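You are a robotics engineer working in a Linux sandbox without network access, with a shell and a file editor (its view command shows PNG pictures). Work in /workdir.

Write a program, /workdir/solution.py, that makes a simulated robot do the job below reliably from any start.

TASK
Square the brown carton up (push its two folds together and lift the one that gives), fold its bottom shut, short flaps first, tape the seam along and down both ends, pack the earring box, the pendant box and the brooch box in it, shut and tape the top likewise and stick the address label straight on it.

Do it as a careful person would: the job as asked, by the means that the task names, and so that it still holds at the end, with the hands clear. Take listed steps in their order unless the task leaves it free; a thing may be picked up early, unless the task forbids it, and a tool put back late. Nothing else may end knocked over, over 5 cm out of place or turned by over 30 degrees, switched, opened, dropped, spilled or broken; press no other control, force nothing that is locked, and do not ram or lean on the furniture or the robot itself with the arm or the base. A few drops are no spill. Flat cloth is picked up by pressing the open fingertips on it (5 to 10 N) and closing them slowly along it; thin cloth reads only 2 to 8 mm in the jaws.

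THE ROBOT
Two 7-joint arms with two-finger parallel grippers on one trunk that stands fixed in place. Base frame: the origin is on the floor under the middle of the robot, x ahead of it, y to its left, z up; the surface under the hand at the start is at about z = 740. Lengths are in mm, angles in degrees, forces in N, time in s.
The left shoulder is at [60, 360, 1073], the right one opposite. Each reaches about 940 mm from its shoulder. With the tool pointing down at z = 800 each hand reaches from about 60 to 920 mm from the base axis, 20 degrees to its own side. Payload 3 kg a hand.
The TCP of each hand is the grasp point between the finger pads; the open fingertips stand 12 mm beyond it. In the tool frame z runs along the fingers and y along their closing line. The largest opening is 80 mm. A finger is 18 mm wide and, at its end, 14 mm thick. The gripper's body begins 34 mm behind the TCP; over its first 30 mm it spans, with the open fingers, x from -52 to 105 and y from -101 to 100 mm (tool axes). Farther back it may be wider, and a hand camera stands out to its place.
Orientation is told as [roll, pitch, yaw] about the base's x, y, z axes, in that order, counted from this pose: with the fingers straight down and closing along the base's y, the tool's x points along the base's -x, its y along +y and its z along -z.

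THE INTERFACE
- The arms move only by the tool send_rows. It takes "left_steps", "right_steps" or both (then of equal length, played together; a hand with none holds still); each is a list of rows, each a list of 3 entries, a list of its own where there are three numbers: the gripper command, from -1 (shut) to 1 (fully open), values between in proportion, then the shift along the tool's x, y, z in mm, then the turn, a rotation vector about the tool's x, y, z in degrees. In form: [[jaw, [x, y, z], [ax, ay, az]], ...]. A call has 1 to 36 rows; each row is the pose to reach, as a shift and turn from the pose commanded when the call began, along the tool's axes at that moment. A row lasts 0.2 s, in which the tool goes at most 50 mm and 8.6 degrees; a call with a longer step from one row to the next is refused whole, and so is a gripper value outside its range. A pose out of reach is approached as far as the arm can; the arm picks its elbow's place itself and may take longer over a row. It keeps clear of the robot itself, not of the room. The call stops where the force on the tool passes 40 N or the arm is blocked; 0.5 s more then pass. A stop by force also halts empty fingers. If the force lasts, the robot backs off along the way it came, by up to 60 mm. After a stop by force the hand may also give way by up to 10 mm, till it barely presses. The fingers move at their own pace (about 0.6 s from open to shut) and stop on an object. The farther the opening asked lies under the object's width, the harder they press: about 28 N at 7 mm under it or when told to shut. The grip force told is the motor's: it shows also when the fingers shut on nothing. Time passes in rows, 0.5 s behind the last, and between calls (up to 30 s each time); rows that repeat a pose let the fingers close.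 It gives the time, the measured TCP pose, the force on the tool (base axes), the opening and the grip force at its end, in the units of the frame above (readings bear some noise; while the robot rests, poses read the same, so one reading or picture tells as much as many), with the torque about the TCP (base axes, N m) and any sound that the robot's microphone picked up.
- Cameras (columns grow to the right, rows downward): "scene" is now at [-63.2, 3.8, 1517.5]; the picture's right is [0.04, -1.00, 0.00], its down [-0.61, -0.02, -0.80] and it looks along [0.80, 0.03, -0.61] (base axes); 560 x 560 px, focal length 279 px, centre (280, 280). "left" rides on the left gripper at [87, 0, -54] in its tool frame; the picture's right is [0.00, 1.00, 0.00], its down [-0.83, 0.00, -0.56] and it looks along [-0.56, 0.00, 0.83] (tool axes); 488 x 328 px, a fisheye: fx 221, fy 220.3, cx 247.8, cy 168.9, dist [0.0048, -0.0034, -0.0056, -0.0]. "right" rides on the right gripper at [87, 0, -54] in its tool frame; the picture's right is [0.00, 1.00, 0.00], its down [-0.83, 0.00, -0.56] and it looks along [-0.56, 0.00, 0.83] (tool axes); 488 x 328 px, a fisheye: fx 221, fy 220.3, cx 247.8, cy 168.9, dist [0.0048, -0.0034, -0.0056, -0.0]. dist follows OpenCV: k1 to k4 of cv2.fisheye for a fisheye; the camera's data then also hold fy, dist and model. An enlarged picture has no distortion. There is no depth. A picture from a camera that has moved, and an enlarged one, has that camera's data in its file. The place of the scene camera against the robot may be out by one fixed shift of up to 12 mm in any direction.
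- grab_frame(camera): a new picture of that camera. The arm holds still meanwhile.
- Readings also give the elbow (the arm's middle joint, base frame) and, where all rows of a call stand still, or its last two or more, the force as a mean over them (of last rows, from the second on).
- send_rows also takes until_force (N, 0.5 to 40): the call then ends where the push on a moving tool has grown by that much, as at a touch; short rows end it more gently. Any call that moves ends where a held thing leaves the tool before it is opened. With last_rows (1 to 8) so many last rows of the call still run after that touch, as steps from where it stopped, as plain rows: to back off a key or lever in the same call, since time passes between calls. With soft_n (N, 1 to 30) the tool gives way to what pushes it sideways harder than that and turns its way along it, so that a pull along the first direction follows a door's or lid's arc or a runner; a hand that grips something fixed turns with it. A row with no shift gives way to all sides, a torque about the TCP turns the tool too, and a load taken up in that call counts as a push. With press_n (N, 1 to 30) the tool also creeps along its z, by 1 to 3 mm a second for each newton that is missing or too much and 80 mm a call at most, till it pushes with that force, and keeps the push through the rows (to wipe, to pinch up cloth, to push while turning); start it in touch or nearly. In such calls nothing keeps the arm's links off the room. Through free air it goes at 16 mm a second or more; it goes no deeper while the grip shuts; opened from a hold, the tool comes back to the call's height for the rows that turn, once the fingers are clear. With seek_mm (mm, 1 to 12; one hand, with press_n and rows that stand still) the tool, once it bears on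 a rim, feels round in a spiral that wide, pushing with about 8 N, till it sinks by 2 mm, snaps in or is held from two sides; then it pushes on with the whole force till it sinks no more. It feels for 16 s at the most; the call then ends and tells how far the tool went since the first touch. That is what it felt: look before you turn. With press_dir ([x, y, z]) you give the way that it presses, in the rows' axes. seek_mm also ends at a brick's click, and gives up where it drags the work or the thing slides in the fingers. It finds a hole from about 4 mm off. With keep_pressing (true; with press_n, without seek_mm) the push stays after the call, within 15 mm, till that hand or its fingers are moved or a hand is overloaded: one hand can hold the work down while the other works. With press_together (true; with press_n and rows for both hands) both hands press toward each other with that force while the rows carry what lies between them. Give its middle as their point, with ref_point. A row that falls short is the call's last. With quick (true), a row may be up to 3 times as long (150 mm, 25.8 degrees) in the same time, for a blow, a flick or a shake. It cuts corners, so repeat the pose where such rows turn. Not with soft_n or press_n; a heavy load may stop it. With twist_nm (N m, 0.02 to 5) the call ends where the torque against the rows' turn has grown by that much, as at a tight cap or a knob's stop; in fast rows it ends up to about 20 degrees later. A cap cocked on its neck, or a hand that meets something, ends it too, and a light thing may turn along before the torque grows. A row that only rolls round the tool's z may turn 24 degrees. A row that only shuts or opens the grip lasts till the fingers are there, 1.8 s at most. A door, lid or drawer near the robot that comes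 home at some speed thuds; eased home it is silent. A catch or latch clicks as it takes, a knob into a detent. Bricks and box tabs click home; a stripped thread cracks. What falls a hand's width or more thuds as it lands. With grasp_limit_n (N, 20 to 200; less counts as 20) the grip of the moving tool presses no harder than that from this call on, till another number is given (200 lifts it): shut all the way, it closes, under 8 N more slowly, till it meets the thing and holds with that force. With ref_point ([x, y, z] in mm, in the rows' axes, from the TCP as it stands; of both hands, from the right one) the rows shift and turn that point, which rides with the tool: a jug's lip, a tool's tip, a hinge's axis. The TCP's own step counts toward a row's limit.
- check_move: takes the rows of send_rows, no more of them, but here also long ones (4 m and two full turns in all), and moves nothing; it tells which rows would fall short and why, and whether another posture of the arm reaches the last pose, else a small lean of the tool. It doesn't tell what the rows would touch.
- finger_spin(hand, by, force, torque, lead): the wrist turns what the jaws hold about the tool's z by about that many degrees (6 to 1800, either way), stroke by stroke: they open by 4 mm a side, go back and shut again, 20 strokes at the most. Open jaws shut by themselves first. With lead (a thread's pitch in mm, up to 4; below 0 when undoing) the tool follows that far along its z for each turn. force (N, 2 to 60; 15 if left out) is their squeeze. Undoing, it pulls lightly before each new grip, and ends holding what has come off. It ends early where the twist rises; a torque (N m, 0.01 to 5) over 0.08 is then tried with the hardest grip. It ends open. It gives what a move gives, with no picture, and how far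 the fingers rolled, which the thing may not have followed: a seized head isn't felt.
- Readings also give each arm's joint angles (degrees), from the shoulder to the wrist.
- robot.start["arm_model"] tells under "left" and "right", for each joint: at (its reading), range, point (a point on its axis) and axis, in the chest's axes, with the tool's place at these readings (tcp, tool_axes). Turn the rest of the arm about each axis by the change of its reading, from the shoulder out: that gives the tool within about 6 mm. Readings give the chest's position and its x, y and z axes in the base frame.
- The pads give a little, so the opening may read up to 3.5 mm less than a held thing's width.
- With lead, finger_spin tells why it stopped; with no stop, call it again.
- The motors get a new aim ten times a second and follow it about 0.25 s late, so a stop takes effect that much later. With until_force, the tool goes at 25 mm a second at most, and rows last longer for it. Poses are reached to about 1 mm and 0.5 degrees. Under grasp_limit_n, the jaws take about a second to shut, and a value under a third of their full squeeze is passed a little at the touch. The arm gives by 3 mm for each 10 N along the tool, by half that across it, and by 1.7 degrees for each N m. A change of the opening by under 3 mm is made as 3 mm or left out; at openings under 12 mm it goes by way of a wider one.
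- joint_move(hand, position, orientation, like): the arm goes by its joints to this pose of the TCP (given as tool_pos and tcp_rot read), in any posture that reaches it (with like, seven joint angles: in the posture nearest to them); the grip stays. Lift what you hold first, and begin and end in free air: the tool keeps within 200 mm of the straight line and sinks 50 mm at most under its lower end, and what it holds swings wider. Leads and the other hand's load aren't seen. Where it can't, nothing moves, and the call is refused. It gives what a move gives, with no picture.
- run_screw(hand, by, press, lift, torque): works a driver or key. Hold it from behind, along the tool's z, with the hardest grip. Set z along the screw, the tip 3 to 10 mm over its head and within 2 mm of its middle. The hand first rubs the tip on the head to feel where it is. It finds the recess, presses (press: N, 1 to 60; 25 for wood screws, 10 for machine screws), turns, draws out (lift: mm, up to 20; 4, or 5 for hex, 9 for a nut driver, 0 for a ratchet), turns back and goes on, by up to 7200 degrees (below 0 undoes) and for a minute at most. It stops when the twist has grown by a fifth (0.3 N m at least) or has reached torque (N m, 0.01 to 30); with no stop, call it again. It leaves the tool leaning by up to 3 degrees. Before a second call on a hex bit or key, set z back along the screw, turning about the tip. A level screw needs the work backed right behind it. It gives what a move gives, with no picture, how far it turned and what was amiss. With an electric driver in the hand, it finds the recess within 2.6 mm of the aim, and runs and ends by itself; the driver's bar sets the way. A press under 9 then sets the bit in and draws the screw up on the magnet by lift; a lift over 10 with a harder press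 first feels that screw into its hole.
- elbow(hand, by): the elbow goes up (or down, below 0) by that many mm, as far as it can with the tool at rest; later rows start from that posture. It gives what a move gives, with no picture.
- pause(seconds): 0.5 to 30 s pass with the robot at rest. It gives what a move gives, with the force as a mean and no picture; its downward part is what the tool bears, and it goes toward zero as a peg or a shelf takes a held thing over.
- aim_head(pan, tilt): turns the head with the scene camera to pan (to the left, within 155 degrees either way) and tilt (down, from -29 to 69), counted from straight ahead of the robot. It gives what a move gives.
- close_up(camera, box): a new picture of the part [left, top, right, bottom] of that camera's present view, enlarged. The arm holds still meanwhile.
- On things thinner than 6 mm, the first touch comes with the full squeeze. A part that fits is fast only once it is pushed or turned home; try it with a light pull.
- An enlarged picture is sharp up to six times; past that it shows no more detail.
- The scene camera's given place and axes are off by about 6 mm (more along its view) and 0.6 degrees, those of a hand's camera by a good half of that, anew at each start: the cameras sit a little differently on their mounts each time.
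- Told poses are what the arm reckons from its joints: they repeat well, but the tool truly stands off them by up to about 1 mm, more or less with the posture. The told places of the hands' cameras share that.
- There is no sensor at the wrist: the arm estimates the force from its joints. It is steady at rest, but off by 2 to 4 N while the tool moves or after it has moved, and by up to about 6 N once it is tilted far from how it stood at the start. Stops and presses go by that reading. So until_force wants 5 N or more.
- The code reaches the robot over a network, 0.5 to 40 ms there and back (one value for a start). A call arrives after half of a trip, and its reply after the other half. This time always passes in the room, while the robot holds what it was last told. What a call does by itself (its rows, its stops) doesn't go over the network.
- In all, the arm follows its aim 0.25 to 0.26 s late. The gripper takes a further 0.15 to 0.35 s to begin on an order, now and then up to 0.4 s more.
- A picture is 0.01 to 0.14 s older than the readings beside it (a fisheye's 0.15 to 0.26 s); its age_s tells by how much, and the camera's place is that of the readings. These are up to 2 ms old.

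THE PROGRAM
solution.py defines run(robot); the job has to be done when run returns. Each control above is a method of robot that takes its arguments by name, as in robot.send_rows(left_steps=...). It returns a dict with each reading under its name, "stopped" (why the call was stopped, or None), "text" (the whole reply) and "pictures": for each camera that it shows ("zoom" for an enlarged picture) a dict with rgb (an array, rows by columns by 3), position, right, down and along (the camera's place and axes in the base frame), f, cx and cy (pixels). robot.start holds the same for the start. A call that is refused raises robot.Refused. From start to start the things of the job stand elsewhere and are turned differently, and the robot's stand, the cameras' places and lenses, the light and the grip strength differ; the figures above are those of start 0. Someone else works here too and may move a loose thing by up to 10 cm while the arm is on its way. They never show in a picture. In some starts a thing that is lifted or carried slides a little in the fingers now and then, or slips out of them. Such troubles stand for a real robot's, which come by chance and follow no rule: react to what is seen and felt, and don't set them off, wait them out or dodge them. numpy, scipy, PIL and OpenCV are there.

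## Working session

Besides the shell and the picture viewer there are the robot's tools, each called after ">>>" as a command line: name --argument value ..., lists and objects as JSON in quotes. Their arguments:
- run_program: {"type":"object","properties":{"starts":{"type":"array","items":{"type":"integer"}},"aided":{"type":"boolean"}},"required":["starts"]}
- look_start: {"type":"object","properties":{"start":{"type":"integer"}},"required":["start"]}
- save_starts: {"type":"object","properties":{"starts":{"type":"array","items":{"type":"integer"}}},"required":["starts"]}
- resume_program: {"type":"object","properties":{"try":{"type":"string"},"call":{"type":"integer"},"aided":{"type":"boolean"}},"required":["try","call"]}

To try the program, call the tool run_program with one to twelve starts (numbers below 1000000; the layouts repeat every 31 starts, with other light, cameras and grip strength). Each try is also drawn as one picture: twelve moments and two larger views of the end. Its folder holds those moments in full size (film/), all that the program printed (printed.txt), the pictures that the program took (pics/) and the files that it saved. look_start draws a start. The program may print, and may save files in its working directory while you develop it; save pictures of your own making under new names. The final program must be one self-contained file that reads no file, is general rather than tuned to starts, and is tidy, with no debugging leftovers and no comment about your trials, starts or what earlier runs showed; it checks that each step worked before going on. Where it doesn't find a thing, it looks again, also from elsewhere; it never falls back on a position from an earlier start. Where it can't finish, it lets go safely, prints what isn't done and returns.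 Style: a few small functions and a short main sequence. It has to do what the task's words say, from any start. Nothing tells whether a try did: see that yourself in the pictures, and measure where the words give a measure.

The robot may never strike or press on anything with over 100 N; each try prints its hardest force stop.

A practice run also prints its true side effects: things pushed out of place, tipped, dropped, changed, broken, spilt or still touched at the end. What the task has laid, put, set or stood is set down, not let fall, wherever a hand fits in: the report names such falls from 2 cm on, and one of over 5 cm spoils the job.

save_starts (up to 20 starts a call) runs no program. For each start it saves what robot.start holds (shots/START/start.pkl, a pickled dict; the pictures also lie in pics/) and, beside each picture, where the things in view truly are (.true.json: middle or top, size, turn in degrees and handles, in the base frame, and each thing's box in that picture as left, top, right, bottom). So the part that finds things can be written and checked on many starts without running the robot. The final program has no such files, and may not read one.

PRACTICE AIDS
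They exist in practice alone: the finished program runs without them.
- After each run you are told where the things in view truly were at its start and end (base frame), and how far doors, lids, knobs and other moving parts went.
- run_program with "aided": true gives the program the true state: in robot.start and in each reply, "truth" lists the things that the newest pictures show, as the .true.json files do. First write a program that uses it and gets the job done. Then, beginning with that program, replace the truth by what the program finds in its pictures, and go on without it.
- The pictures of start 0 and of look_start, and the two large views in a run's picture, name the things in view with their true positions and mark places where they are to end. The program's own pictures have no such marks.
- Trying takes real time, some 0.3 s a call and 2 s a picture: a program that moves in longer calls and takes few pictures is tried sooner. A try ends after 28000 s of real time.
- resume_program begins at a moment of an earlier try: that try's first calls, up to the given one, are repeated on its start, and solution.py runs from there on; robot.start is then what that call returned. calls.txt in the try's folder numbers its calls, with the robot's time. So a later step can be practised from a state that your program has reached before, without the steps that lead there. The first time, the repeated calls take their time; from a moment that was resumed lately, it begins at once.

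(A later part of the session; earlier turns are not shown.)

>>> run_program --starts '[253,264,267,268,269,270,271,272,273,274,275,276]'

```text
start 253: the program ran to its end; ended at 1150 s after 544 calls; force stops 0; side effects: none; picture: runs/121_start253/film.png
truly, at the start (base frame, mm): brown carton middle [715.0, -270.0, 742.0], turned -90.0 degrees; earring box middle [597.0, -24.0, 755.0], turned 143.0 degrees; brown carton inside top [670.0, -270.0, 818.0], turned -90.0 degrees; pendant box middle [698.0, 119.0, 754.0], turned -50.0 degrees; brooch box middle [749.0, -40.0, 756.0], turned 151.0 degrees; address label middle [840.0, -15.0, 815.0], turned -90.0 degrees; brown carton back bottom flap middle [626.0, -420.0, 751.0], turned to 0.0 degrees (shut 90.0, open 0.0); brown carton back wall middle [715.0, -420.0, 751.0], turned to 178.0 degrees (shut 90.0, open 0.0); brown carton front bottom flap middle [626.0, -270.0, 742.0], turned to 0.0 degrees (shut 90.0, open 0.0); brown carton left bottom flap middle [630.0, -235.0, 748.0], turned to 0.0 degrees (shut 90.0, open 0.0); brown carton left wall middle [715.0, -235.0, 748.0], turned to 2.0 degrees (shut 90.0, open 0.0); brown carton back top flap middle [804.0, -420.0, 751.0], turned to 0.0 degrees (shut 90.0, open 0.0); brown carton front top flap middle [804.0, -270.0, 742.0], turned to 0.0 degrees (shut 90.0, open 0.0); brown carton left top flap middle [800.0, -235.0, 748.0], turned to 0.0 degrees (shut 90.0, open 0.0); label feeder middle [866.0, -15.0, 777.0], turned -90.0 degrees; red tape gun middle [749.0, -671.0, 769.0], turned 10.0 degrees
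truly, at the end (base frame, mm): brown carton middle [634.0, -253.0, 792.0], turned 176.0 degrees; brown carton inside top [639.0, -176.0, 748.0], turned 176.0 degrees; brooch box middle [637.0, -168.0, 817.0], turned 85.0 degrees; address label middle [638.0, -142.0, 845.0], turned -94.0 degrees; brown carton front top flap middle [636.0, -214.0, 843.0], turned to 90.2 degrees (shut 90.0, open 0.0); brown carton right top flap middle [564.0, -169.0, 839.0], turned to 90.0 degrees (shut 90.0, open 0.0); brown carton right wall middle [526.0, -167.0, 792.0], turned to 88.2 degrees (shut 90.0, open 0.0); red tape gun middle [761.0, -669.0, 769.0], turned 10.0 degrees; brown carton left top flap middle [711.0, -182.0, 839.0], turned to 90.0 degrees (shut 90.0, open 0.0); brown carton front bottom flap middle [636.0, -215.0, 742.0], turned to 90.0 degrees (shut 90.0, open 0.0); brown carton back top flap middle [638.0, -137.0, 843.0], turned to 90.3 degrees (shut 90.0, open 0.0)
truly, parts that move: brown carton back bottom flap turns from 90 (shut) to 0 (open) degrees: 0 at the start, 0 to 90.3 on the way, 90 at the end; brown carton back wall turns from 90 (shut) to 0 (open) degrees: 178 at the start, 45 to 178 on the way, 91.8 at the end; brown carton front bottom flap turns from 90 (shut) to 0 (open) degrees: 0 at the start, 0 to 90.3 on the way, 90 at the end; brown carton left bottom flap turns from 90 (shut) to 0 (open) degrees: 0 at the start, 0 to 165.8 on the way, 89.7 at the end; brown carton left wall turns from 90 (shut) to 0 (open) degrees: 2 at the start, 2 to 135 on the way, 88.2 at the end; brown carton back top flap turns from 90 (shut) to 0 (open) degrees: 0 at the start, -95.4 to 90.3 on the way, 90.3 at the end; brown carton front top flap turns from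 90 (shut) to 0 (open) degrees: 0 at the start, -97.2 to 90.3 on the way, 90.2 at the end; brown carton left top flap turns from 90 (shut) to 0 (open) degrees: 0 at the start, 0 to 166.6 on the way, 90 at the end
The carton is packed, taped and labelled.

start 264: the program ran to its end; ended at 1012 s after 419 calls; force stops 0; side effects: none; picture: runs/121_start264/film.png
truly, at the start (base frame, mm): brown carton middle [672.0, -306.0, 742.0], turned -87.0 degrees; earring box middle [702.0, 27.0, 755.0], turned -179.0 degrees; brown carton inside top [628.0, -308.0, 818.0], turned -87.0 degrees; pendant box middle [624.0, -46.0, 754.0], turned 7.0 degrees; brooch box middle [757.0, -133.0, 756.0], turned -164.0 degrees; address label middle [858.0, -4.0, 815.0], turned -89.0 degrees; brown carton left bottom flap middle [585.0, -276.0, 748.0], turned to 0.0 degrees (shut 90.0, open 0.0); brown carton front bottom flap middle [583.0, -311.0, 742.0], turned to 0.0 degrees (shut 90.0, open 0.0); label feeder middle [884.0, -4.0, 777.0], turned -89.0 degrees; brown carton back bottom flap middle [592.0, -461.0, 751.0], turned to 0.0 degrees (shut 90.0, open 0.0); brown carton left wall middle [670.0, -271.0, 748.0], turned to 2.0 degrees (shut 90.0, open 0.0); brown carton back wall middle [681.0, -455.0, 751.0], turned to 178.0 degrees (shut 90.0, open 0.0)
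truly, at the end (base frame, mm): brown carton middle [631.0, -260.0, 792.0], turned 176.0 degrees; earring box middle [634.0, -173.0, 758.0], turned -94.0 degrees; pendant box middle [635.0, -173.0, 787.0], turned -4.0 degrees; brooch box middle [635.0, -174.0, 817.0], turned -94.0 degrees; address label middle [630.0, -149.0, 845.0], turned -94.0 degrees; brown carton front top flap middle [633.0, -222.0, 843.0], turned to 90.2 degrees (shut 90.0, open 0.0); brown carton right top flap middle [560.0, -178.0, 839.0], turned to 90.0 degrees (shut 90.0, open 0.0); brown carton right wall middle [522.0, -176.0, 792.0], turned to 88.4 degrees (shut 90.0, open 0.0); brown carton left top flap middle [707.0, -189.0, 839.0], turned to 90.0 degrees (shut 90.0, open 0.0); brown carton back top flap middle [634.0, -145.0, 843.0], turned to 90.3 degrees (shut 90.0, open 0.0); brown carton right bottom flap middle [560.0, -178.0, 745.0], turned to 89.7 degrees (shut 90.0, open 0.0)
truly, parts that move: brown carton left bottom flap turns from 90 (shut) to 0 (open) degrees: 0 at the start, 0 to 164.7 on the way, 89.7 at the end; brown carton front bottom flap turns from 90 (shut) to 0 (open) degrees: 0 at the start, 0 to 90.3 on the way, 90 at the end; brown carton back bottom flap turns from 90 (shut) to 0 (open) degrees: 0 at the start, 0 to 90.3 on the way, 90 at the end; brown carton left wall turns from 90 (shut) to 0 (open) degrees: 2 at the start, 2 to 135 on the way, 88.4 at the end; brown carton back wall turns from 90 (shut) to 0 (open) degrees: 178 at the start, 45 to 178 on the way, 91.6 at the end; brown carton back top flap turns from 90 (shut) to 0 (open) degrees: 0 at the start, -96.2 to 90.3 on the way, 90.3 at the end; brown carton right bottom flap turns from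 90 (shut) to 0 (open) degrees: -0 at the start, -0 to 168 on the way, 89.7 at the end; brown carton front top flap turns from 90 (shut) to 0 (open) degrees: 0 at the start, -95.3 to 90.3 on the way, 90.2 at the end
The carton is packed, taped and labelled.

start 267: the program ran to its end; ended at 1064 s after 435 calls; force stops 0; side effects: none; picture: runs/121_start267/film.png
truly, at the start (base frame, mm): brown carton middle [667.0, -108.0, 742.0], turned -96.0 degrees; earring box middle [712.0, 117.0, 755.0], turned -134.0 degrees; brown carton inside top [623.0, -103.0, 818.0], turned -96.0 degrees; pendant box middle [626.0, 237.0, 754.0], turned -95.0 degrees; brooch box middle [585.0, 345.0, 756.0], turned -108.0 degrees; address label middle [801.0, 240.0, 815.0], turned -79.0 degrees; brown carton back wall middle [651.0, -257.0, 751.0], turned to 178.0 degrees (shut 90.0, open 0.0); brown carton back top flap middle [739.0, -266.0, 751.0], turned to 0.0 degrees (shut 90.0, open 0.0); brown carton back bottom flap middle [562.0, -247.0, 751.0], turned to 0.0 degrees (shut 90.0, open 0.0); brown carton left wall middle [671.0, -73.0, 748.0], turned to 2.0 degrees (shut 90.0, open 0.0); brown carton front top flap middle [756.0, -118.0, 742.0], turned to 0.0 degrees (shut 90.0, open 0.0); brown carton front bottom flap middle [579.0, -98.0, 742.0], turned to 0.0 degrees (shut 90.0, open 0.0); brown carton left top flap middle [756.0, -82.0, 748.0], turned to 0.0 degrees (shut 90.0, open 0.0); brown carton left bottom flap middle [587.0, -63.0, 748.0], turned to 0.0 degrees (shut 90.0, open 0.0); carton leaflet middle [988.0, -165.0, 873.0], turned -85.0 degrees; red tape gun middle [760.0, -494.0, 769.0], turned 13.0 degrees
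truly, at the end (base frame, mm): brown carton middle [631.0, -208.0, 792.0], turned 176.0 degrees; brooch box middle [636.0, -124.0, 817.0], turned -94.0 degrees; address label middle [635.0, -97.0, 845.0], turned -94.0 degrees; brown carton front top flap middle [634.0, -170.0, 843.0], turned to 90.2 degrees (shut 90.0, open 0.0); red tape gun middle [770.0, -493.0, 769.0], turned 12.0 degrees; brown carton right top flap middle [561.0, -126.0, 839.0], turned to 90.0 degrees (shut 90.0, open 0.0)
truly, parts that move: brown carton back wall turns from 90 (shut) to 0 (open) degrees: 178 at the start, 45 to 178 on the way, 91.5 at the end; brown carton back top flap turns from 90 (shut) to 0 (open) degrees: 0 at the start, -97 to 90.3 on the way, 90.3 at the end; brown carton back bottom flap turns from 90 (shut) to 0 (open) degrees: 0 at the start, 0 to 90.3 on the way, 90 at the end; brown carton left wall turns from 90 (shut) to 0 (open) degrees: 2 at the start, 2 to 135 on the way, 88.5 at the end; brown carton front top flap turns from 90 (shut) to 0 (open) degrees: 0 at the start, -96.1 to 90.4 on the way, 90.2 at the end; brown carton front bottom flap turns from 90 (shut) to 0 (open) degrees: 0 at the start, 0 to 90.3 on the way, 90 at the end; brown carton left top flap turns from 90 (shut) to 0 (open) degrees: 0 at the start, 0 to 168.5 on the way, 90 at the end; brown carton left bottom flap turns from 90 (shut) to 0 (open) degrees: 0 at the start, 0 to 165.3 on the way, 89.7 at the end
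The carton is packed, taped and labelled.

start 268: the program ran to its end; ended at 1007 s after 422 calls; force stops 0; side effects: none; picture: runs/121_start268/film.png
truly, at the start (base frame, mm): brown carton middle [650.0, -164.0, 742.0], turned -91.0 degrees; earring box middle [621.0, 175.0, 755.0], turned 40.0 degrees; brown carton inside top [605.0, -164.0, 818.0], turned -91.0 degrees; pendant box middle [736.0, 119.0, 754.0], turned -112.0 degrees; brooch box middle [718.0, 1.0, 756.0], turned -144.0 degrees; address label middle [841.0, 148.0, 815.0], turned -83.0 degrees; brown carton back bottom flap middle [559.0, -313.0, 751.0], turned to 0.0 degrees (shut 90.0, open 0.0); brown carton back wall middle [648.0, -314.0, 751.0], turned to 178.0 degrees (shut 90.0, open 0.0); brown carton front bottom flap middle [561.0, -163.0, 742.0], turned to 0.0 degrees (shut 90.0, open 0.0); brown carton left bottom flap middle [565.0, -128.0, 748.0], turned to 0.0 degrees (shut 90.0, open 0.0); brown carton left wall middle [650.0, -129.0, 748.0], turned to 2.0 degrees (shut 90.0, open 0.0); brown carton back top flap middle [737.0, -315.0, 751.0], turned to 0.0 degrees (shut 90.0, open 0.0); brown carton front top flap middle [739.0, -165.0, 742.0], turned to 0.0 degrees (shut 90.0, open 0.0); brown carton left top flap middle [735.0, -130.0, 748.0], turned to 0.0 degrees (shut 90.0, open 0.0); label feeder middle [867.0, 151.0, 777.0], turned -83.0 degrees
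truly, at the end (base frame, mm): brown carton middle [630.0, -256.0, 792.0], turned 175.0 degrees; brooch box middle [634.0, -174.0, 817.0], turned -95.0 degrees; address label middle [633.0, -144.0, 845.0], turned -95.0 degrees; brown carton front top flap middle [633.0, -218.0, 843.0], turned to 90.2 degrees (shut 90.0, open 0.0); brown carton right top flap middle [561.0, -173.0, 839.0], turned to 90.0 degrees (shut 90.0, open 0.0); brown carton right wall middle [523.0, -170.0, 792.0], turned to 88.8 degrees (shut 90.0, open 0.0); red tape gun middle [762.0, -600.0, 769.0], turned 4.0 degrees; brown carton left top flap middle [708.0, -186.0, 839.0], turned to 90.0 degrees (shut 90.0, open 0.0); brown carton front bottom flap middle [633.0, -218.0, 742.0], turned to 90.0 degrees (shut 90.0, open 0.0); brown carton back top flap middle [637.0, -141.0, 843.0], turned to 90.3 degrees (shut 90.0, open 0.0)
truly, parts that move: brown carton back bottom flap turns from 90 (shut) to 0 (open) degrees: 0 at the start, 0 to 90.3 on the way, 90 at the end; brown carton back wall turns from 90 (shut) to 0 (open) degrees: 178 at the start, 45 to 178 on the way, 91.2 at the end; brown carton front bottom flap turns from 90 (shut) to 0 (open) degrees: 0 at the start, 0 to 90.3 on the way, 90 at the end; brown carton left bottom flap turns from 90 (shut) to 0 (open) degrees: 0 at the start, 0 to 167.5 on the way, 89.7 at the end; brown carton left wall turns from 90 (shut) to 0 (open) degrees: 2 at the start, 2 to 135 on the way, 88.8 at the end; brown carton back top flap turns from 90 (shut) to 0 (open) degrees: 0 at the start, -96.1 to 90.3 on the way, 90.3 at the end; brown carton front top flap turns from 90 (shut) to 0 (open) degrees: 0 at the start, -95.6 to 90.4 on the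 way, 90.2 at the end; brown carton left top flap turns from 90 (shut) to 0 (open) degrees: 0 at the start, 0 to 166.2 on the way, 90 at the end
The carton is packed, taped and labelled.

start 269: the program ran to its end; ended at 988 s after 394 calls; force stops 2, the hardest at 40 N; side effects: none; picture: runs/121_start269/film.png
truly, at the start (base frame, mm): brown carton middle [643.0, -160.0, 742.0], turned -92.0 degrees; earring box middle [590.0, 136.0, 755.0], turned 4.0 degrees; brown carton inside top [598.0, -158.0, 818.0], turned -92.0 degrees; pendant box middle [768.0, 72.0, 754.0], turned -57.0 degrees; brooch box middle [768.0, 191.0, 756.0], turned -169.0 degrees; address label middle [873.0, 54.0, 815.0], turned -94.0 degrees; brown carton back bottom flap middle [548.0, -306.0, 751.0], turned to 0.0 degrees (shut 90.0, open 0.0); brown carton front bottom flap middle [554.0, -156.0, 742.0], turned to 0.0 degrees (shut 90.0, open 0.0); brown carton left bottom flap middle [559.0, -121.0, 748.0], turned to 0.0 degrees (shut 90.0, open 0.0); brown carton back wall middle [637.0, -310.0, 751.0], turned to 178.0 degrees (shut 90.0, open 0.0); brown carton left wall middle [644.0, -125.0, 748.0], turned to 2.0 degrees (shut 90.0, open 0.0); brown carton back top flap middle [725.0, -313.0, 751.0], turned to 0.0 degrees (shut 90.0, open 0.0); brown carton left top flap middle [729.0, -128.0, 748.0], turned to 0.0 degrees (shut 90.0, open 0.0); brown carton front top flap middle [731.0, -164.0, 742.0], turned to 0.0 degrees (shut 90.0, open 0.0)
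truly, at the end (base frame, mm): brown carton middle [628.0, -261.0, 792.0], turned 175.0 degrees; brooch box middle [631.0, -179.0, 817.0], turned -95.0 degrees; address label middle [631.0, -152.0, 845.0], turned -95.0 degrees; brown carton front top flap middle [631.0, -223.0, 843.0], turned to 90.2 degrees (shut 90.0, open 0.0); brown carton right top flap middle [559.0, -178.0, 839.0], turned to 90.0 degrees (shut 90.0, open 0.0); brown carton right wall middle [520.0, -176.0, 792.0], turned to 88.4 degrees (shut 90.0, open 0.0); brown carton left top flap middle [705.0, -191.0, 839.0], turned to 90.0 degrees (shut 90.0, open 0.0); brown carton back top flap middle [633.0, -146.0, 843.0], turned to 90.3 degrees (shut 90.0, open 0.0)
truly, parts that move: brown carton back bottom flap turns from 90 (shut) to 0 (open) degrees: 0 at the start, 0 to 90.3 on the way, 90 at the end; brown carton front bottom flap turns from 90 (shut) to 0 (open) degrees: 0 at the start, 0 to 90.3 on the way, 90 at the end; brown carton left bottom flap turns from 90 (shut) to 0 (open) degrees: 0 at the start, 0 to 164.9 on the way, 89.7 at the end; brown carton back wall turns from 90 (shut) to 0 (open) degrees: 178 at the start, 45 to 178 on the way, 91.6 at the end; brown carton left wall turns from 90 (shut) to 0 (open) degrees: 2 at the start, 2 to 135 on the way, 88.4 at the end; brown carton back top flap turns from 90 (shut) to 0 (open) degrees: 0 at the start, -95.6 to 90.3 on the way, 90.3 at the end; brown carton left top flap turns from 90 (shut) to 0 (open) degrees: 0 at the start, 0 to 167.1 on the way, 90 at the end; brown carton front top flap turns from 90 (shut) to 0 (open) degrees: 0 at the start, -96.3 to 90.3 on the way, 90.2 at the end
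The carton is packed, taped and labelled.

start 270: the program ran to its end; ended at 1029 s after 435 calls; force stops 0; side effects: none; picture: runs/121_start270/film.png
truly, at the start (base frame, mm): brown carton middle [715.0, -270.0, 742.0], turned -90.0 degrees; earring box middle [738.0, 62.0, 755.0], turned -22.0 degrees; brown carton inside top [670.0, -270.0, 818.0], turned -90.0 degrees; pendant box middle [629.0, -19.0, 754.0], turned -85.0 degrees; brooch box middle [609.0, -111.0, 756.0], turned -82.0 degrees; address label middle [840.0, -15.0, 815.0], turned -90.0 degrees; brown carton back bottom flap middle [626.0, -420.0, 751.0], turned to 0.0 degrees (shut 90.0, open 0.0); brown carton front bottom flap middle [626.0, -270.0, 742.0], turned to 0.0 degrees (shut 90.0, open 0.0); brown carton left bottom flap middle [630.0, -235.0, 748.0], turned to 0.0 degrees (shut 90.0, open 0.0); brown carton back wall middle [715.0, -420.0, 751.0], turned to 178.0 degrees (shut 90.0, open 0.0); brown carton left wall middle [715.0, -235.0, 748.0], turned to 2.0 degrees (shut 90.0, open 0.0); brown carton back top flap middle [804.0, -420.0, 751.0], turned to 0.0 degrees (shut 90.0, open 0.0); brown carton left top flap middle [800.0, -235.0, 748.0], turned to 0.0 degrees (shut 90.0, open 0.0); red tape gun middle [749.0, -671.0, 769.0], turned 10.0 degrees
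truly, at the end (base frame, mm): brown carton middle [633.0, -255.0, 792.0], turned 176.0 degrees; brown carton inside top [638.0, -178.0, 748.0], turned 176.0 degrees; brooch box middle [637.0, -170.0, 817.0], turned -95.0 degrees; address label middle [634.0, -144.0, 845.0], turned -94.0 degrees; brown carton front top flap middle [636.0, -216.0, 843.0], turned to 90.2 degrees (shut 90.0, open 0.0); brown carton right top flap middle [563.0, -172.0, 839.0], turned to 90.0 degrees (shut 90.0, open 0.0); brown carton right wall middle [525.0, -170.0, 792.0], turned to 88.4 degrees (shut 90.0, open 0.0); red tape gun middle [760.0, -669.0, 769.0], turned 9.0 degrees; brown carton left top flap middle [710.0, -184.0, 839.0], turned to 90.0 degrees (shut 90.0, open 0.0); brown carton front bottom flap middle [636.0, -216.0, 742.0], turned to 90.0 degrees (shut 90.0, open 0.0); brown carton back top flap middle [637.0, -139.0, 843.0], turned to 90.3 degrees (shut 90.0, open 0.0)
truly, parts that move: brown carton back bottom flap turns from 90 (shut) to 0 (open) degrees: 0 at the start, 0 to 90.3 on the way, 90 at the end; brown carton front bottom flap turns from 90 (shut) to 0 (open) degrees: 0 at the start, 0 to 90.3 on the way, 90 at the end; brown carton left bottom flap turns from 90 (shut) to 0 (open) degrees: 0 at the start, 0 to 164.8 on the way, 89.7 at the end; brown carton back wall turns from 90 (shut) to 0 (open) degrees: 178 at the start, 45 to 178 on the way, 91.6 at the end; brown carton left wall turns from 90 (shut) to 0 (open) degrees: 2 at the start, 2 to 135 on the way, 88.4 at the end; brown carton back top flap turns from 90 (shut) to 0 (open) degrees: 0 at the start, -95 to 90.3 on the way, 90.3 at the end; brown carton left top flap turns from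 90 (shut) to 0 (open) degrees: 0 at the start, 0 to 166.1 on the way, 90 at the end; brown carton right bottom flap turns from 90 (shut) to 0 (open) degrees: -0 at the start, -0 to 167.2 on the way, 89.8 at the end
The carton is packed, taped and labelled.

start 271: the program ran to its end; ended at 949 s after 505 calls; force stops 6, the hardest at 41 N; side effects: none; picture: runs/121_start271/film.png
truly, at the start (base frame, mm): brown carton middle [705.0, -203.0, 742.0], turned -77.0 degrees; earring box middle [758.0, -5.0, 755.0], turned 154.0 degrees; brown carton inside top [661.0, -213.0, 818.0], turned -77.0 degrees; pendant box middle [696.0, 188.0, 754.0], turned -93.0 degrees; brooch box middle [877.0, -12.0, 756.0], turned 0.0 degrees; address label middle [838.0, 142.0, 815.0], turned -83.0 degrees; brown carton front bottom flap middle [618.0, -223.0, 742.0], turned to 0.0 degrees (shut 90.0, open 0.0); brown carton back bottom flap middle [652.0, -369.0, 751.0], turned to 0.0 degrees (shut 90.0, open 0.0); brown carton left bottom flap middle [614.0, -188.0, 748.0], turned to 0.0 degrees (shut 90.0, open 0.0); brown carton back wall middle [739.0, -349.0, 751.0], turned to 178.0 degrees (shut 90.0, open 0.0); brown carton left wall middle [697.0, -169.0, 748.0], turned to 2.0 degrees (shut 90.0, open 0.0); label feeder middle [864.0, 145.0, 777.0], turned -83.0 degrees; brown carton left top flap middle [780.0, -150.0, 748.0], turned to 0.0 degrees (shut 90.0, open 0.0); brown carton front top flap middle [791.0, -183.0, 742.0], turned to 0.0 degrees (shut 90.0, open 0.0); brown carton back top flap middle [825.0, -329.0, 751.0], turned to 0.0 degrees (shut 90.0, open 0.0)
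truly, at the end (base frame, mm): brown carton middle [670.0, -210.0, 793.0], turned 167.0 degrees; pendant box middle [687.0, -127.0, 788.0], turned -15.0 degrees; brooch box middle [687.0, -128.0, 818.0], turned 76.0 degrees; address label middle [842.0, 145.0, 815.0], turned -85.0 degrees; brown carton front top flap middle [663.0, -237.0, 869.0], turned to -46.6 degrees (shut 90.0, open 0.0)
truly, parts that move: brown carton front bottom flap turns from 90 (shut) to 0 (open) degrees: 0 at the start, 0 to 90.3 on the way, 90.1 at the end; brown carton back bottom flap turns from 90 (shut) to 0 (open) degrees: 0 at the start, 0 to 90.3 on the way, 89.9 at the end; brown carton left bottom flap turns from 90 (shut) to 0 (open) degrees: 0 at the start, 0 to 164.2 on the way, 89.8 at the end; brown carton back wall turns from 90 (shut) to 0 (open) degrees: 178 at the start, 45 to 178 on the way, 92 at the end; brown carton left wall turns from 90 (shut) to 0 (open) degrees: 2 at the start, 2 to 135 on the way, 88 at the end; brown carton left top flap turns from 90 (shut) to 0 (open) degrees: 0 at the start, 0 to 164.8 on the way, 87 at the end; brown carton front top flap turns from 90 (shut) to 0 (open) degrees: 0 at the start, -95.3 to 1.6 on the way, -46.6 at the end; brown carton back top flap turns from 90 (shut) to 0 (open) degrees: 0 at the start, -97.9 to 1.3 on the way, -36.8 at the end
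Stopped because a move was stopped: stopped in row 5 (left hand): the force on the tool passed its limit at 40 N (the readings are from after the stop); the commanded pose is now the measured one. Not done: fold the top shut, tape the top, stick the label on, put the tape gun back

start 272: the program ran to its end; ended at 965 s after 394 calls; force stops 0; side effects: none; picture: runs/121_start272/film.png
truly, at the start (base frame, mm): brown carton middle [705.0, -98.0, 742.0], turned -88.0 degrees; earring box middle [574.0, 87.0, 755.0], turned -161.0 degrees; brown carton inside top [661.0, -99.0, 818.0], turned -88.0 degrees; pendant box middle [704.0, 83.0, 754.0], turned 175.0 degrees; brooch box middle [719.0, 265.0, 756.0], turned 83.0 degrees; address label middle [840.0, 135.0, 815.0], turned -90.0 degrees; brown carton back bottom flap middle [621.0, -250.0, 751.0], turned to 0.0 degrees (shut 90.0, open 0.0); brown carton back wall middle [710.0, -247.0, 751.0], turned to 178.0 degrees (shut 90.0, open 0.0); brown carton front bottom flap middle [616.0, -100.0, 742.0], turned to 0.0 degrees (shut 90.0, open 0.0); brown carton left bottom flap middle [619.0, -65.0, 748.0], turned to 0.0 degrees (shut 90.0, open 0.0); brown carton back top flap middle [798.0, -245.0, 751.0], turned to 0.0 degrees (shut 90.0, open 0.0); brown carton left wall middle [704.0, -63.0, 748.0], turned to 2.0 degrees (shut 90.0, open 0.0); brown carton front top flap middle [794.0, -95.0, 742.0], turned to 0.0 degrees (shut 90.0, open 0.0); brown carton left top flap middle [789.0, -60.0, 748.0], turned to 0.0 degrees (shut 90.0, open 0.0); red tape gun middle [749.0, -521.0, 769.0], turned 10.0 degrees; label feeder middle [866.0, 135.0, 777.0], turned -90.0 degrees
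truly, at the end (base frame, mm): brown carton middle [628.0, -235.0, 792.0], turned 175.0 degrees; brooch box middle [634.0, -150.0, 817.0], turned -95.0 degrees; address label middle [632.0, -125.0, 845.0], turned -95.0 degrees; brown carton front top flap middle [631.0, -197.0, 843.0], turned to 90.2 degrees (shut 90.0, open 0.0); red tape gun middle [759.0, -520.0, 769.0], turned 9.0 degrees; brown carton right top flap middle [559.0, -152.0, 839.0], turned to 90.0 degrees (shut 90.0, open 0.0); brown carton right wall middle [521.0, -149.0, 792.0], turned to 88.8 degrees (shut 90.0, open 0.0)
truly, parts that move: brown carton back bottom flap turns from 90 (shut) to 0 (open) degrees: 0 at the start, 0 to 90.3 on the way, 90 at the end; brown carton back wall turns from 90 (shut) to 0 (open) degrees: 178 at the start, 45.1 to 178 on the way, 91.2 at the end; brown carton front bottom flap turns from 90 (shut) to 0 (open) degrees: 0 at the start, 0 to 90.3 on the way, 90 at the end; brown carton left bottom flap turns from 90 (shut) to 0 (open) degrees: 0 at the start, 0 to 168 on the way, 89.7 at the end; brown carton back top flap turns from 90 (shut) to 0 (open) degrees: 0 at the start, -95.4 to 90.3 on the way, 90.3 at the end; brown carton left wall turns from 90 (shut) to 0 (open) degrees: 2 at the start, 2 to 134.9 on the way, 88.8 at the end; brown carton front top flap turns from 90 (shut) to 0 (open) degrees: 0 at the start, -96.3 to 90.3 on the way, 90.2 at the end; brown carton left top flap turns from 90 (shut) to 0 (open) degrees: 0 at the start, 0 to 166.6 on the way, 90 at the end
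The carton is packed, taped and labelled.

start 273: the program ran to its end; ended at 956 s after 380 calls; force stops 0; side effects: none; picture: runs/121_start273/film.png
truly, at the start (base frame, mm): brown carton middle [698.0, -102.0, 742.0], turned -77.0 degrees; earring box middle [682.0, 225.0, 755.0], turned -7.0 degrees; brown carton inside top [654.0, -111.0, 818.0], turned -77.0 degrees; pendant box middle [688.0, 338.0, 754.0], turned -88.0 degrees; brooch box middle [841.0, 82.0, 756.0], turned 75.0 degrees; address label middle [828.0, 275.0, 815.0], turned -69.0 degrees; brown carton back bottom flap middle [643.0, -267.0, 751.0], turned to 0.0 degrees (shut 90.0, open 0.0); brown carton front bottom flap middle [611.0, -121.0, 742.0], turned to 0.0 degrees (shut 90.0, open 0.0); brown carton left bottom flap middle [607.0, -86.0, 748.0], turned to 0.0 degrees (shut 90.0, open 0.0); brown carton back wall middle [730.0, -248.0, 751.0], turned to 178.0 degrees (shut 90.0, open 0.0); brown carton left wall middle [690.0, -67.0, 748.0], turned to 2.0 degrees (shut 90.0, open 0.0); brown carton back top flap middle [817.0, -229.0, 751.0], turned to 0.0 degrees (shut 90.0, open 0.0); brown carton left top flap middle [773.0, -49.0, 748.0], turned to 0.0 degrees (shut 90.0, open 0.0); brown carton front top flap middle [784.0, -82.0, 742.0], turned to 0.0 degrees (shut 90.0, open 0.0); label feeder middle [853.0, 285.0, 777.0], turned -69.0 degrees
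truly, at the end (base frame, mm): brown carton middle [669.0, -213.0, 793.0], turned 167.0 degrees; brooch box middle [686.0, -130.0, 817.0], turned 78.0 degrees; address label middle [683.0, -102.0, 845.0], turned -102.0 degrees; red tape gun middle [777.0, -521.0, 769.0], turned 6.0 degrees; brown carton front top flap middle [677.0, -175.0, 843.0], turned to 90.2 degrees (shut 90.0, open 0.0); brown carton right top flap middle [612.0, -120.0, 839.0], turned to 90.0 degrees (shut 90.0, open 0.0)
truly, parts that move: brown carton back bottom flap turns from 90 (shut) to 0 (open) degrees: 0 at the start, 0 to 90.3 on the way, 90 at the end; brown carton front bottom flap turns from 90 (shut) to 0 (open) degrees: 0 at the start, 0 to 90.3 on the way, 90 at the end; brown carton left bottom flap turns from 90 (shut) to 0 (open) degrees: 0 at the start, 0 to 165.8 on the way, 89.7 at the end; brown carton back wall turns from 90 (shut) to 0 (open) degrees: 178 at the start, 45 to 178 on the way, 91.5 at the end; brown carton left wall turns from 90 (shut) to 0 (open) degrees: 2 at the start, 2 to 135 on the way, 88.5 at the end; brown carton back top flap turns from 90 (shut) to 0 (open) degrees: 0 at the start, -94.7 to 90.3 on the way, 90.3 at the end; brown carton left top flap turns from 90 (shut) to 0 (open) degrees: 0 at the start, 0 to 162.7 on the way, 90 at the end; brown carton front top flap turns from 90 (shut) to 0 (open) degrees: 0 at the start, -94.5 to 90.3 on the way, 90.2 at the end
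The carton is packed, taped and labelled.

start 274: the program ran to its end; ended at 994 s after 423 calls; force stops 0; side effects: none; picture: runs/121_start274/film.png
truly, at the start (base frame, mm): brown carton middle [715.0, -172.0, 742.0], turned -94.0 degrees; earring box middle [612.0, 18.0, 755.0], turned 151.0 degrees; brown carton inside top [670.0, -169.0, 818.0], turned -94.0 degrees; pendant box middle [660.0, 134.0, 754.0], turned -44.0 degrees; brooch box middle [713.0, 36.0, 756.0], turned -88.0 degrees; address label middle [828.0, 80.0, 815.0], turned -65.0 degrees; brown carton back bottom flap middle [617.0, -316.0, 751.0], turned to 0.0 degrees (shut 90.0, open 0.0); brown carton back wall middle [705.0, -321.0, 751.0], turned to 178.0 degrees (shut 90.0, open 0.0); brown carton front bottom flap middle [626.0, -166.0, 742.0], turned to 0.0 degrees (shut 90.0, open 0.0); label feeder middle [852.0, 91.0, 777.0], turned -65.0 degrees; brown carton left bottom flap middle [632.0, -131.0, 748.0], turned to 0.0 degrees (shut 90.0, open 0.0); brown carton back top flap middle [794.0, -327.0, 751.0], turned to 0.0 degrees (shut 90.0, open 0.0); brown carton left wall middle [717.0, -137.0, 748.0], turned to 2.0 degrees (shut 90.0, open 0.0)
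truly, at the end (base frame, mm): brown carton middle [631.0, -257.0, 792.0], turned 175.0 degrees; brooch box middle [636.0, -176.0, 817.0], turned -95.0 degrees; address label middle [636.0, -145.0, 845.0], turned -95.0 degrees; brown carton front top flap middle [634.0, -219.0, 843.0], turned to 90.2 degrees (shut 90.0, open 0.0); brown carton right top flap middle [561.0, -173.0, 839.0], turned to 90.0 degrees (shut 90.0, open 0.0); red tape gun middle [754.0, -553.0, 769.0], turned 1.0 degrees; brown carton right wall middle [523.0, -171.0, 792.0], turned to 88.0 degrees (shut 90.0, open 0.0); brown carton left top flap middle [708.0, -188.0, 839.0], turned to 90.0 degrees (shut 90.0, open 0.0); brown carton back top flap middle [635.0, -141.0, 843.0], turned to 90.3 degrees (shut 90.0, open 0.0); brown carton right bottom flap middle [561.0, -173.0, 745.0], turned to 89.7 degrees (shut 90.0, open 0.0)
truly, parts that move: brown carton back bottom flap turns from 90 (shut) to 0 (open) degrees: 0 at the start, 0 to 90.3 on the way, 90 at the end; brown carton back wall turns from 90 (shut) to 0 (open) degrees: 178 at the start, 45 to 178 on the way, 92 at the end; brown carton front bottom flap turns from 90 (shut) to 0 (open) degrees: 0 at the start, 0 to 90.3 on the way, 90 at the end; brown carton left bottom flap turns from 90 (shut) to 0 (open) degrees: 0 at the start, 0 to 165.6 on the way, 89.7 at the end; brown carton back top flap turns from 90 (shut) to 0 (open) degrees: 0 at the start, -95.1 to 90.3 on the way, 90.3 at the end; brown carton left wall turns from 90 (shut) to 0 (open) degrees: 2 at the start, 2 to 135 on the way, 88 at the end; brown carton right bottom flap turns from 90 (shut) to 0 (open) degrees: -0 at the start, -0 to 167.6 on the way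, 89.7 at the end; brown carton front top flap turns from 90 (shut) to 0 (open) degrees: 0 at the start, -96.5 to 90.3 on the way, 90.2 at the end
The carton is packed, taped and labelled.

start 275: the program ran to its end; ended at 1008 s after 420 calls; force stops 0; side effects: none; picture: runs/121_start275/film.png
truly, at the start (base frame, mm): brown carton middle [690.0, -201.0, 742.0], turned -103.0 degrees; earring box middle [601.0, 147.0, 755.0], turned -131.0 degrees; brown carton inside top [646.0, -191.0, 818.0], turned -103.0 degrees; pendant box middle [709.0, 145.0, 754.0], turned 38.0 degrees; brooch box middle [700.0, 30.0, 756.0], turned -31.0 degrees; address label middle [852.0, 137.0, 815.0], turned -72.0 degrees; brown carton back bottom flap middle [570.0, -327.0, 751.0], turned to 0.0 degrees (shut 90.0, open 0.0); brown carton back wall middle [656.0, -347.0, 751.0], turned to 178.0 degrees (shut 90.0, open 0.0); brown carton front bottom flap middle [603.0, -181.0, 742.0], turned to 0.0 degrees (shut 90.0, open 0.0); brown carton left bottom flap middle [615.0, -148.0, 748.0], turned to 0.0 degrees (shut 90.0, open 0.0); brown carton left wall middle [698.0, -167.0, 748.0], turned to 2.0 degrees (shut 90.0, open 0.0); brown carton back top flap middle [743.0, -367.0, 751.0], turned to 0.0 degrees (shut 90.0, open 0.0); label feeder middle [877.0, 145.0, 777.0], turned -72.0 degrees; brown carton front top flap middle [776.0, -221.0, 742.0], turned to 0.0 degrees (shut 90.0, open 0.0); brown carton left top flap middle [780.0, -186.0, 748.0], turned to 0.0 degrees (shut 90.0, open 0.0)
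truly, at the end (base frame, mm): brown carton middle [633.0, -258.0, 792.0], turned 176.0 degrees; brooch box middle [636.0, -173.0, 817.0], turned -94.0 degrees; address label middle [630.0, -147.0, 845.0], turned -94.0 degrees; brown carton front top flap middle [636.0, -220.0, 843.0], turned to 90.2 degrees (shut 90.0, open 0.0); brown carton right top flap middle [564.0, -175.0, 839.0], turned to 90.0 degrees (shut 90.0, open 0.0); brown carton right wall middle [526.0, -172.0, 792.0], turned to 88.4 degrees (shut 90.0, open 0.0); red tape gun middle [748.0, -620.0, 769.0], turned 1.0 degrees; brown carton left top flap middle [711.0, -188.0, 839.0], turned to 90.0 degrees (shut 90.0, open 0.0); brown carton front bottom flap middle [636.0, -220.0, 742.0], turned to 90.0 degrees (shut 90.0, open 0.0); brown carton back top flap middle [638.0, -143.0, 843.0], turned to 90.3 degrees (shut 90.0, open 0.0)
truly, parts that move: brown carton back bottom flap turns from 90 (shut) to 0 (open) degrees: 0 at the start, 0 to 90.3 on the way, 90 at the end; brown carton back wall turns from 90 (shut) to 0 (open) degrees: 178 at the start, 45 to 178 on the way, 91.6 at the end; brown carton front bottom flap turns from 90 (shut) to 0 (open) degrees: 0 at the start, 0 to 90.3 on the way, 90 at the end; brown carton left bottom flap turns from 90 (shut) to 0 (open) degrees: 0 at the start, 0 to 166.8 on the way, 89.7 at the end; brown carton left wall turns from 90 (shut) to 0 (open) degrees: 2 at the start, 2 to 135 on the way, 88.4 at the end; brown carton back top flap turns from 90 (shut) to 0 (open) degrees: 0 at the start, -97 to 90.3 on the way, 90.3 at the end; brown carton front top flap turns from 90 (shut) to 0 (open) degrees: 0 at the start, -96 to 90.3 on the way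, 90.2 at the end; brown carton left top flap turns from 90 (shut) to 0 (open) degrees: 0 at the start, 0 to 167 on the way, 90 at the end
The carton is packed, taped and labelled.

start 276: the program ran to its end; ended at 1024 s after 409 calls; force stops 0; side effects: none; picture: runs/121_start276/film.png
truly, at the start (base frame, mm): brown carton middle [679.0, -154.0, 742.0], turned -84.0 degrees; earring box middle [618.0, 64.0, 755.0], turned -135.0 degrees; brown carton inside top [635.0, -159.0, 818.0], turned -84.0 degrees; pendant box middle [713.0, 58.0, 754.0], turned -2.0 degrees; brooch box middle [658.0, 216.0, 756.0], turned -20.0 degrees; address label middle [828.0, 102.0, 815.0], turned -75.0 degrees; brown carton back bottom flap middle [607.0, -312.0, 751.0], turned to 0.0 degrees (shut 90.0, open 0.0); brown carton back wall middle [695.0, -303.0, 751.0], turned to 178.0 degrees (shut 90.0, open 0.0); brown carton front bottom flap middle [591.0, -163.0, 742.0], turned to 0.0 degrees (shut 90.0, open 0.0); brown carton left bottom flap middle [591.0, -128.0, 748.0], turned to 0.0 degrees (shut 90.0, open 0.0); label feeder middle [853.0, 109.0, 777.0], turned -75.0 degrees; brown carton left wall middle [675.0, -119.0, 748.0], turned to 2.0 degrees (shut 90.0, open 0.0); brown carton back top flap middle [783.0, -293.0, 751.0], turned to 0.0 degrees (shut 90.0, open 0.0); brown carton front top flap middle [767.0, -144.0, 742.0], turned to 0.0 degrees (shut 90.0, open 0.0); brown carton left top flap middle [760.0, -110.0, 748.0], turned to 0.0 degrees (shut 90.0, open 0.0); carton leaflet middle [967.0, -210.0, 873.0], turned -92.0 degrees
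truly, at the end (base frame, mm): brown carton middle [632.0, -236.0, 792.0], turned 176.0 degrees; brooch box middle [637.0, -152.0, 817.0], turned -95.0 degrees; address label middle [635.0, -125.0, 845.0], turned -95.0 degrees; brown carton front top flap middle [635.0, -198.0, 843.0], turned to 90.2 degrees (shut 90.0, open 0.0); brown carton right top flap middle [562.0, -153.0, 839.0], turned to 90.0 degrees (shut 90.0, open 0.0); brown carton right wall middle [523.0, -151.0, 792.0], turned to 87.9 degrees (shut 90.0, open 0.0)
truly, parts that move: brown carton back bottom flap turns from 90 (shut) to 0 (open) degrees: 0 at the start, 0 to 90.3 on the way, 90 at the end; brown carton back wall turns from 90 (shut) to 0 (open) degrees: 178 at the start, 45 to 178 on the way, 92.1 at the end; brown carton front bottom flap turns from 90 (shut) to 0 (open) degrees: 0 at the start, 0 to 90.3 on the way, 90 at the end; brown carton left bottom flap turns from 90 (shut) to 0 (open) degrees: 0 at the start, 0 to 167.4 on the way, 89.7 at the end; brown carton left wall turns from 90 (shut) to 0 (open) degrees: 2 at the start, 2 to 135 on the way, 87.9 at the end; brown carton back top flap turns from 90 (shut) to 0 (open) degrees: 0 at the start, -94.7 to 90.3 on the way, 90.3 at the end; brown carton front top flap turns from 90 (shut) to 0 (open) degrees: 0 at the start, -94.9 to 90.4 on the way, 90.2 at the end; brown carton left top flap turns from 90 (shut) to 0 (open) degrees: 0 at the start, 0 to 164.2 on the way, 90 at the end
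The carton is packed, taped and labelled.
```

```bash
cd /workdir; cmp solution.py sol_v4.py && echo same; python3 dev/t27.py runs/121_start{253,264,267,268,269,270,272,273,274,275,276}; ls runs/121_start271; cat runs/121_start271/printed.txt | tail -20; grep -n "def fold_long_flaps" -A60 dev/p3_box.py dev/p2_do.py | head -150
```

```text
same
calls.txt
film
film.png
pics
printed.txt
solution.py
Stopped because a move was stopped: stopped in row 5 (left hand): the force on the tool passed its limit at 40 N (the readings are from after the stop); the commanded pose is now the measured one. Not done: fold the top shut, tape the top, stick the label on, put the tape gun back
dev/p2_do.py:174:def fold_long_flaps(arms, carton, spread):
dev/p2_do.py-175-    """Both at once, to level; they spring back half way. The seam points ahead."""
dev/p2_do.py-176-    O, X, Y = carton
dev/p2_do.py-177-
dev/p2_do.py-178-    def hands(angle):
dev/p2_do.py-179-        return [folding(O + side * HALF_WIDTH + X * 15, -side, -X, angle, 45, 48, 70) for side in (Y, -Y)]
dev/p2_do.py-180-    left, right = hands(-spread - 22)
dev/p2_do.py-181-    arms.travel({LEFT: shifted(left, (UP + Y) * 45), RIGHT: shifted(right, (UP - Y) * 45)}, O[2] + 110)
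dev/p2_do.py-182-    arms.move(both([(left, right)]), 15)
dev/p2_do.py-183-    arms.move(both(hands(a) for a in [*np.arange(-spread, 91, 10), 98]), 6)
dev/p2_do.py-184-    arms.move(both(hands(a) for a in (75, 55, 35)), 10)
dev/p2_do.py-185-    arms.move({LEFT: shifted(arms.aim[LEFT], (UP + Y) * 45), RIGHT: shifted(arms.aim[RIGHT], (UP - Y) * 45)})
dev/p2_do.py-186-
dev/p2_do.py-187-
dev/p2_do.py-188-def swivel(arms, carton, flaps, goal):
dev/p2_do.py-189-    """Pinches the flap that is to face left and slides the carton to goal."""
dev/p2_do.py-190-    sides = [-carton.Y, carton.X, carton.Y, -carton.X]
dev/p2_do.py-191-    across = int(abs(goal.X[1]) > .7)
dev/p2_do.py-192-    n = max((across, across + 2), key=lambda n: sides[n] @ heading(135))
dev/p2_do.py-193-    along = -leaning(sides[n], .65 * flaps[n])
dev/p2_do.py-194-    crease = carton.O + sides[n] * ((HALF_WIDTH, HALF_LENGTH)[across] + CARD / 2) - UP * 3.9 * across
dev/p2_do.py-195-    pinch = Pose(crease + along * 66, axes(-along, np.cross(sides[n], UP)), 72)
dev/p2_do.py-196-    arms.travel({LEFT: shifted(pinch, along * 45)}, carton.O[2] + 120)
dev/p2_do.py-197-    arms.move({LEFT: pinch}, 12)
dev/p2_do.py-198-    check(1 < arms.grip(LEFT, 0) < 6, 'the flap is not between the fingers')
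dev/p2_do.py-199-    angle, way = wrap(bearing(-goal.X if across else goal.Y) - bearing(sides[n])), []
dev/p2_do.py-200-    for k in np.arange(1, 25) / 24:
dev/p2_do.py-201-        Q, middle = turn(UP, angle * k), carton.O + (goal.O - carton.O) * k
dev/p2_do.py-202-        way.append(Pose(middle + Q @ (pinch.p - carton.O) + UP * min(1, 12 * (1 - k)), Q @ pinch.R, 0))
dev/p2_do.py-203-    arms.move({LEFT: way}, 10)
dev/p2_do.py-204-    arms.grip(LEFT, pinch.jaw)
dev/p2_do.py-205-    arms.shift(LEFT, Q @ along * 45)
dev/p2_do.py-206-
dev/p2_do.py-207-
dev/p2_do.py-208-# ---------------------------------------------------- taking, putting down
dev/p2_do.py-209-
dev/p2_do.py-210-def take(arms, hand, pose, jaw, width, beside=0):
dev/p2_do.py-211-    """Goes down beside a pose, then to it, and shuts the fingers to jaw on a thing of that width."""
dev/p2_do.py-212-    arms.move({hand: shifted(pose, beside + UP * 35)}, 20)
dev/p2_do.py-213-    arms.move({hand: [shifted(pose, beside), pose]}, 5, until_force=10)
dev/p2_do.py-214-    check(abs(arms.grip(hand, jaw) - width) < 4 and arms.holding[hand], 'the fingers hold nothing of the right width')
dev/p2_do.py-215-    arms.source[hand] = pose
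dev/p2_do.py-216-    arms.shift(hand, UP * 15, 8)
dev/p2_do.py-217-
dev/p2_do.py-218-
dev/p2_do.py-219-def put_down(arms, hand, pose, height):
dev/p2_do.py-220-    shut = pose._replace(jaw=arms.aim[hand].jaw)
dev/p2_do.py-221-    arms.move({hand: arms.route(hand, shifted(shut, UP * 25), height)}, 25)
dev/p2_do.py-222-    arms.attempt({hand: shifted(shut, UP * .5)}, 5, until_force=10)
dev/p2_do.py-223-    arms.grip(hand, pose.jaw)
dev/p2_do.py-224-    arms.shift(hand, UP * 70)
dev/p2_do.py-225-
dev/p2_do.py-226-
dev/p2_do.py-227-# ------------------------------------------------------------------ taping
dev/p2_do.py-228-
dev/p2_do.py-229-def on_gun(gun, back=0):
dev/p2_do.py-230-    return Pose(gun.O - gun.X * back, axes(leaning(gun.X, GUN_TILT), -gun.X), 44)
dev/p2_do.py-231-
dev/p2_do.py-232-
dev/p2_do.py-233-def slide_gun(arms, gun, by):
dev/p2_do.py-234-    """Draws the lying gun nearer, or pushes it back, by the end of its handle."""
```

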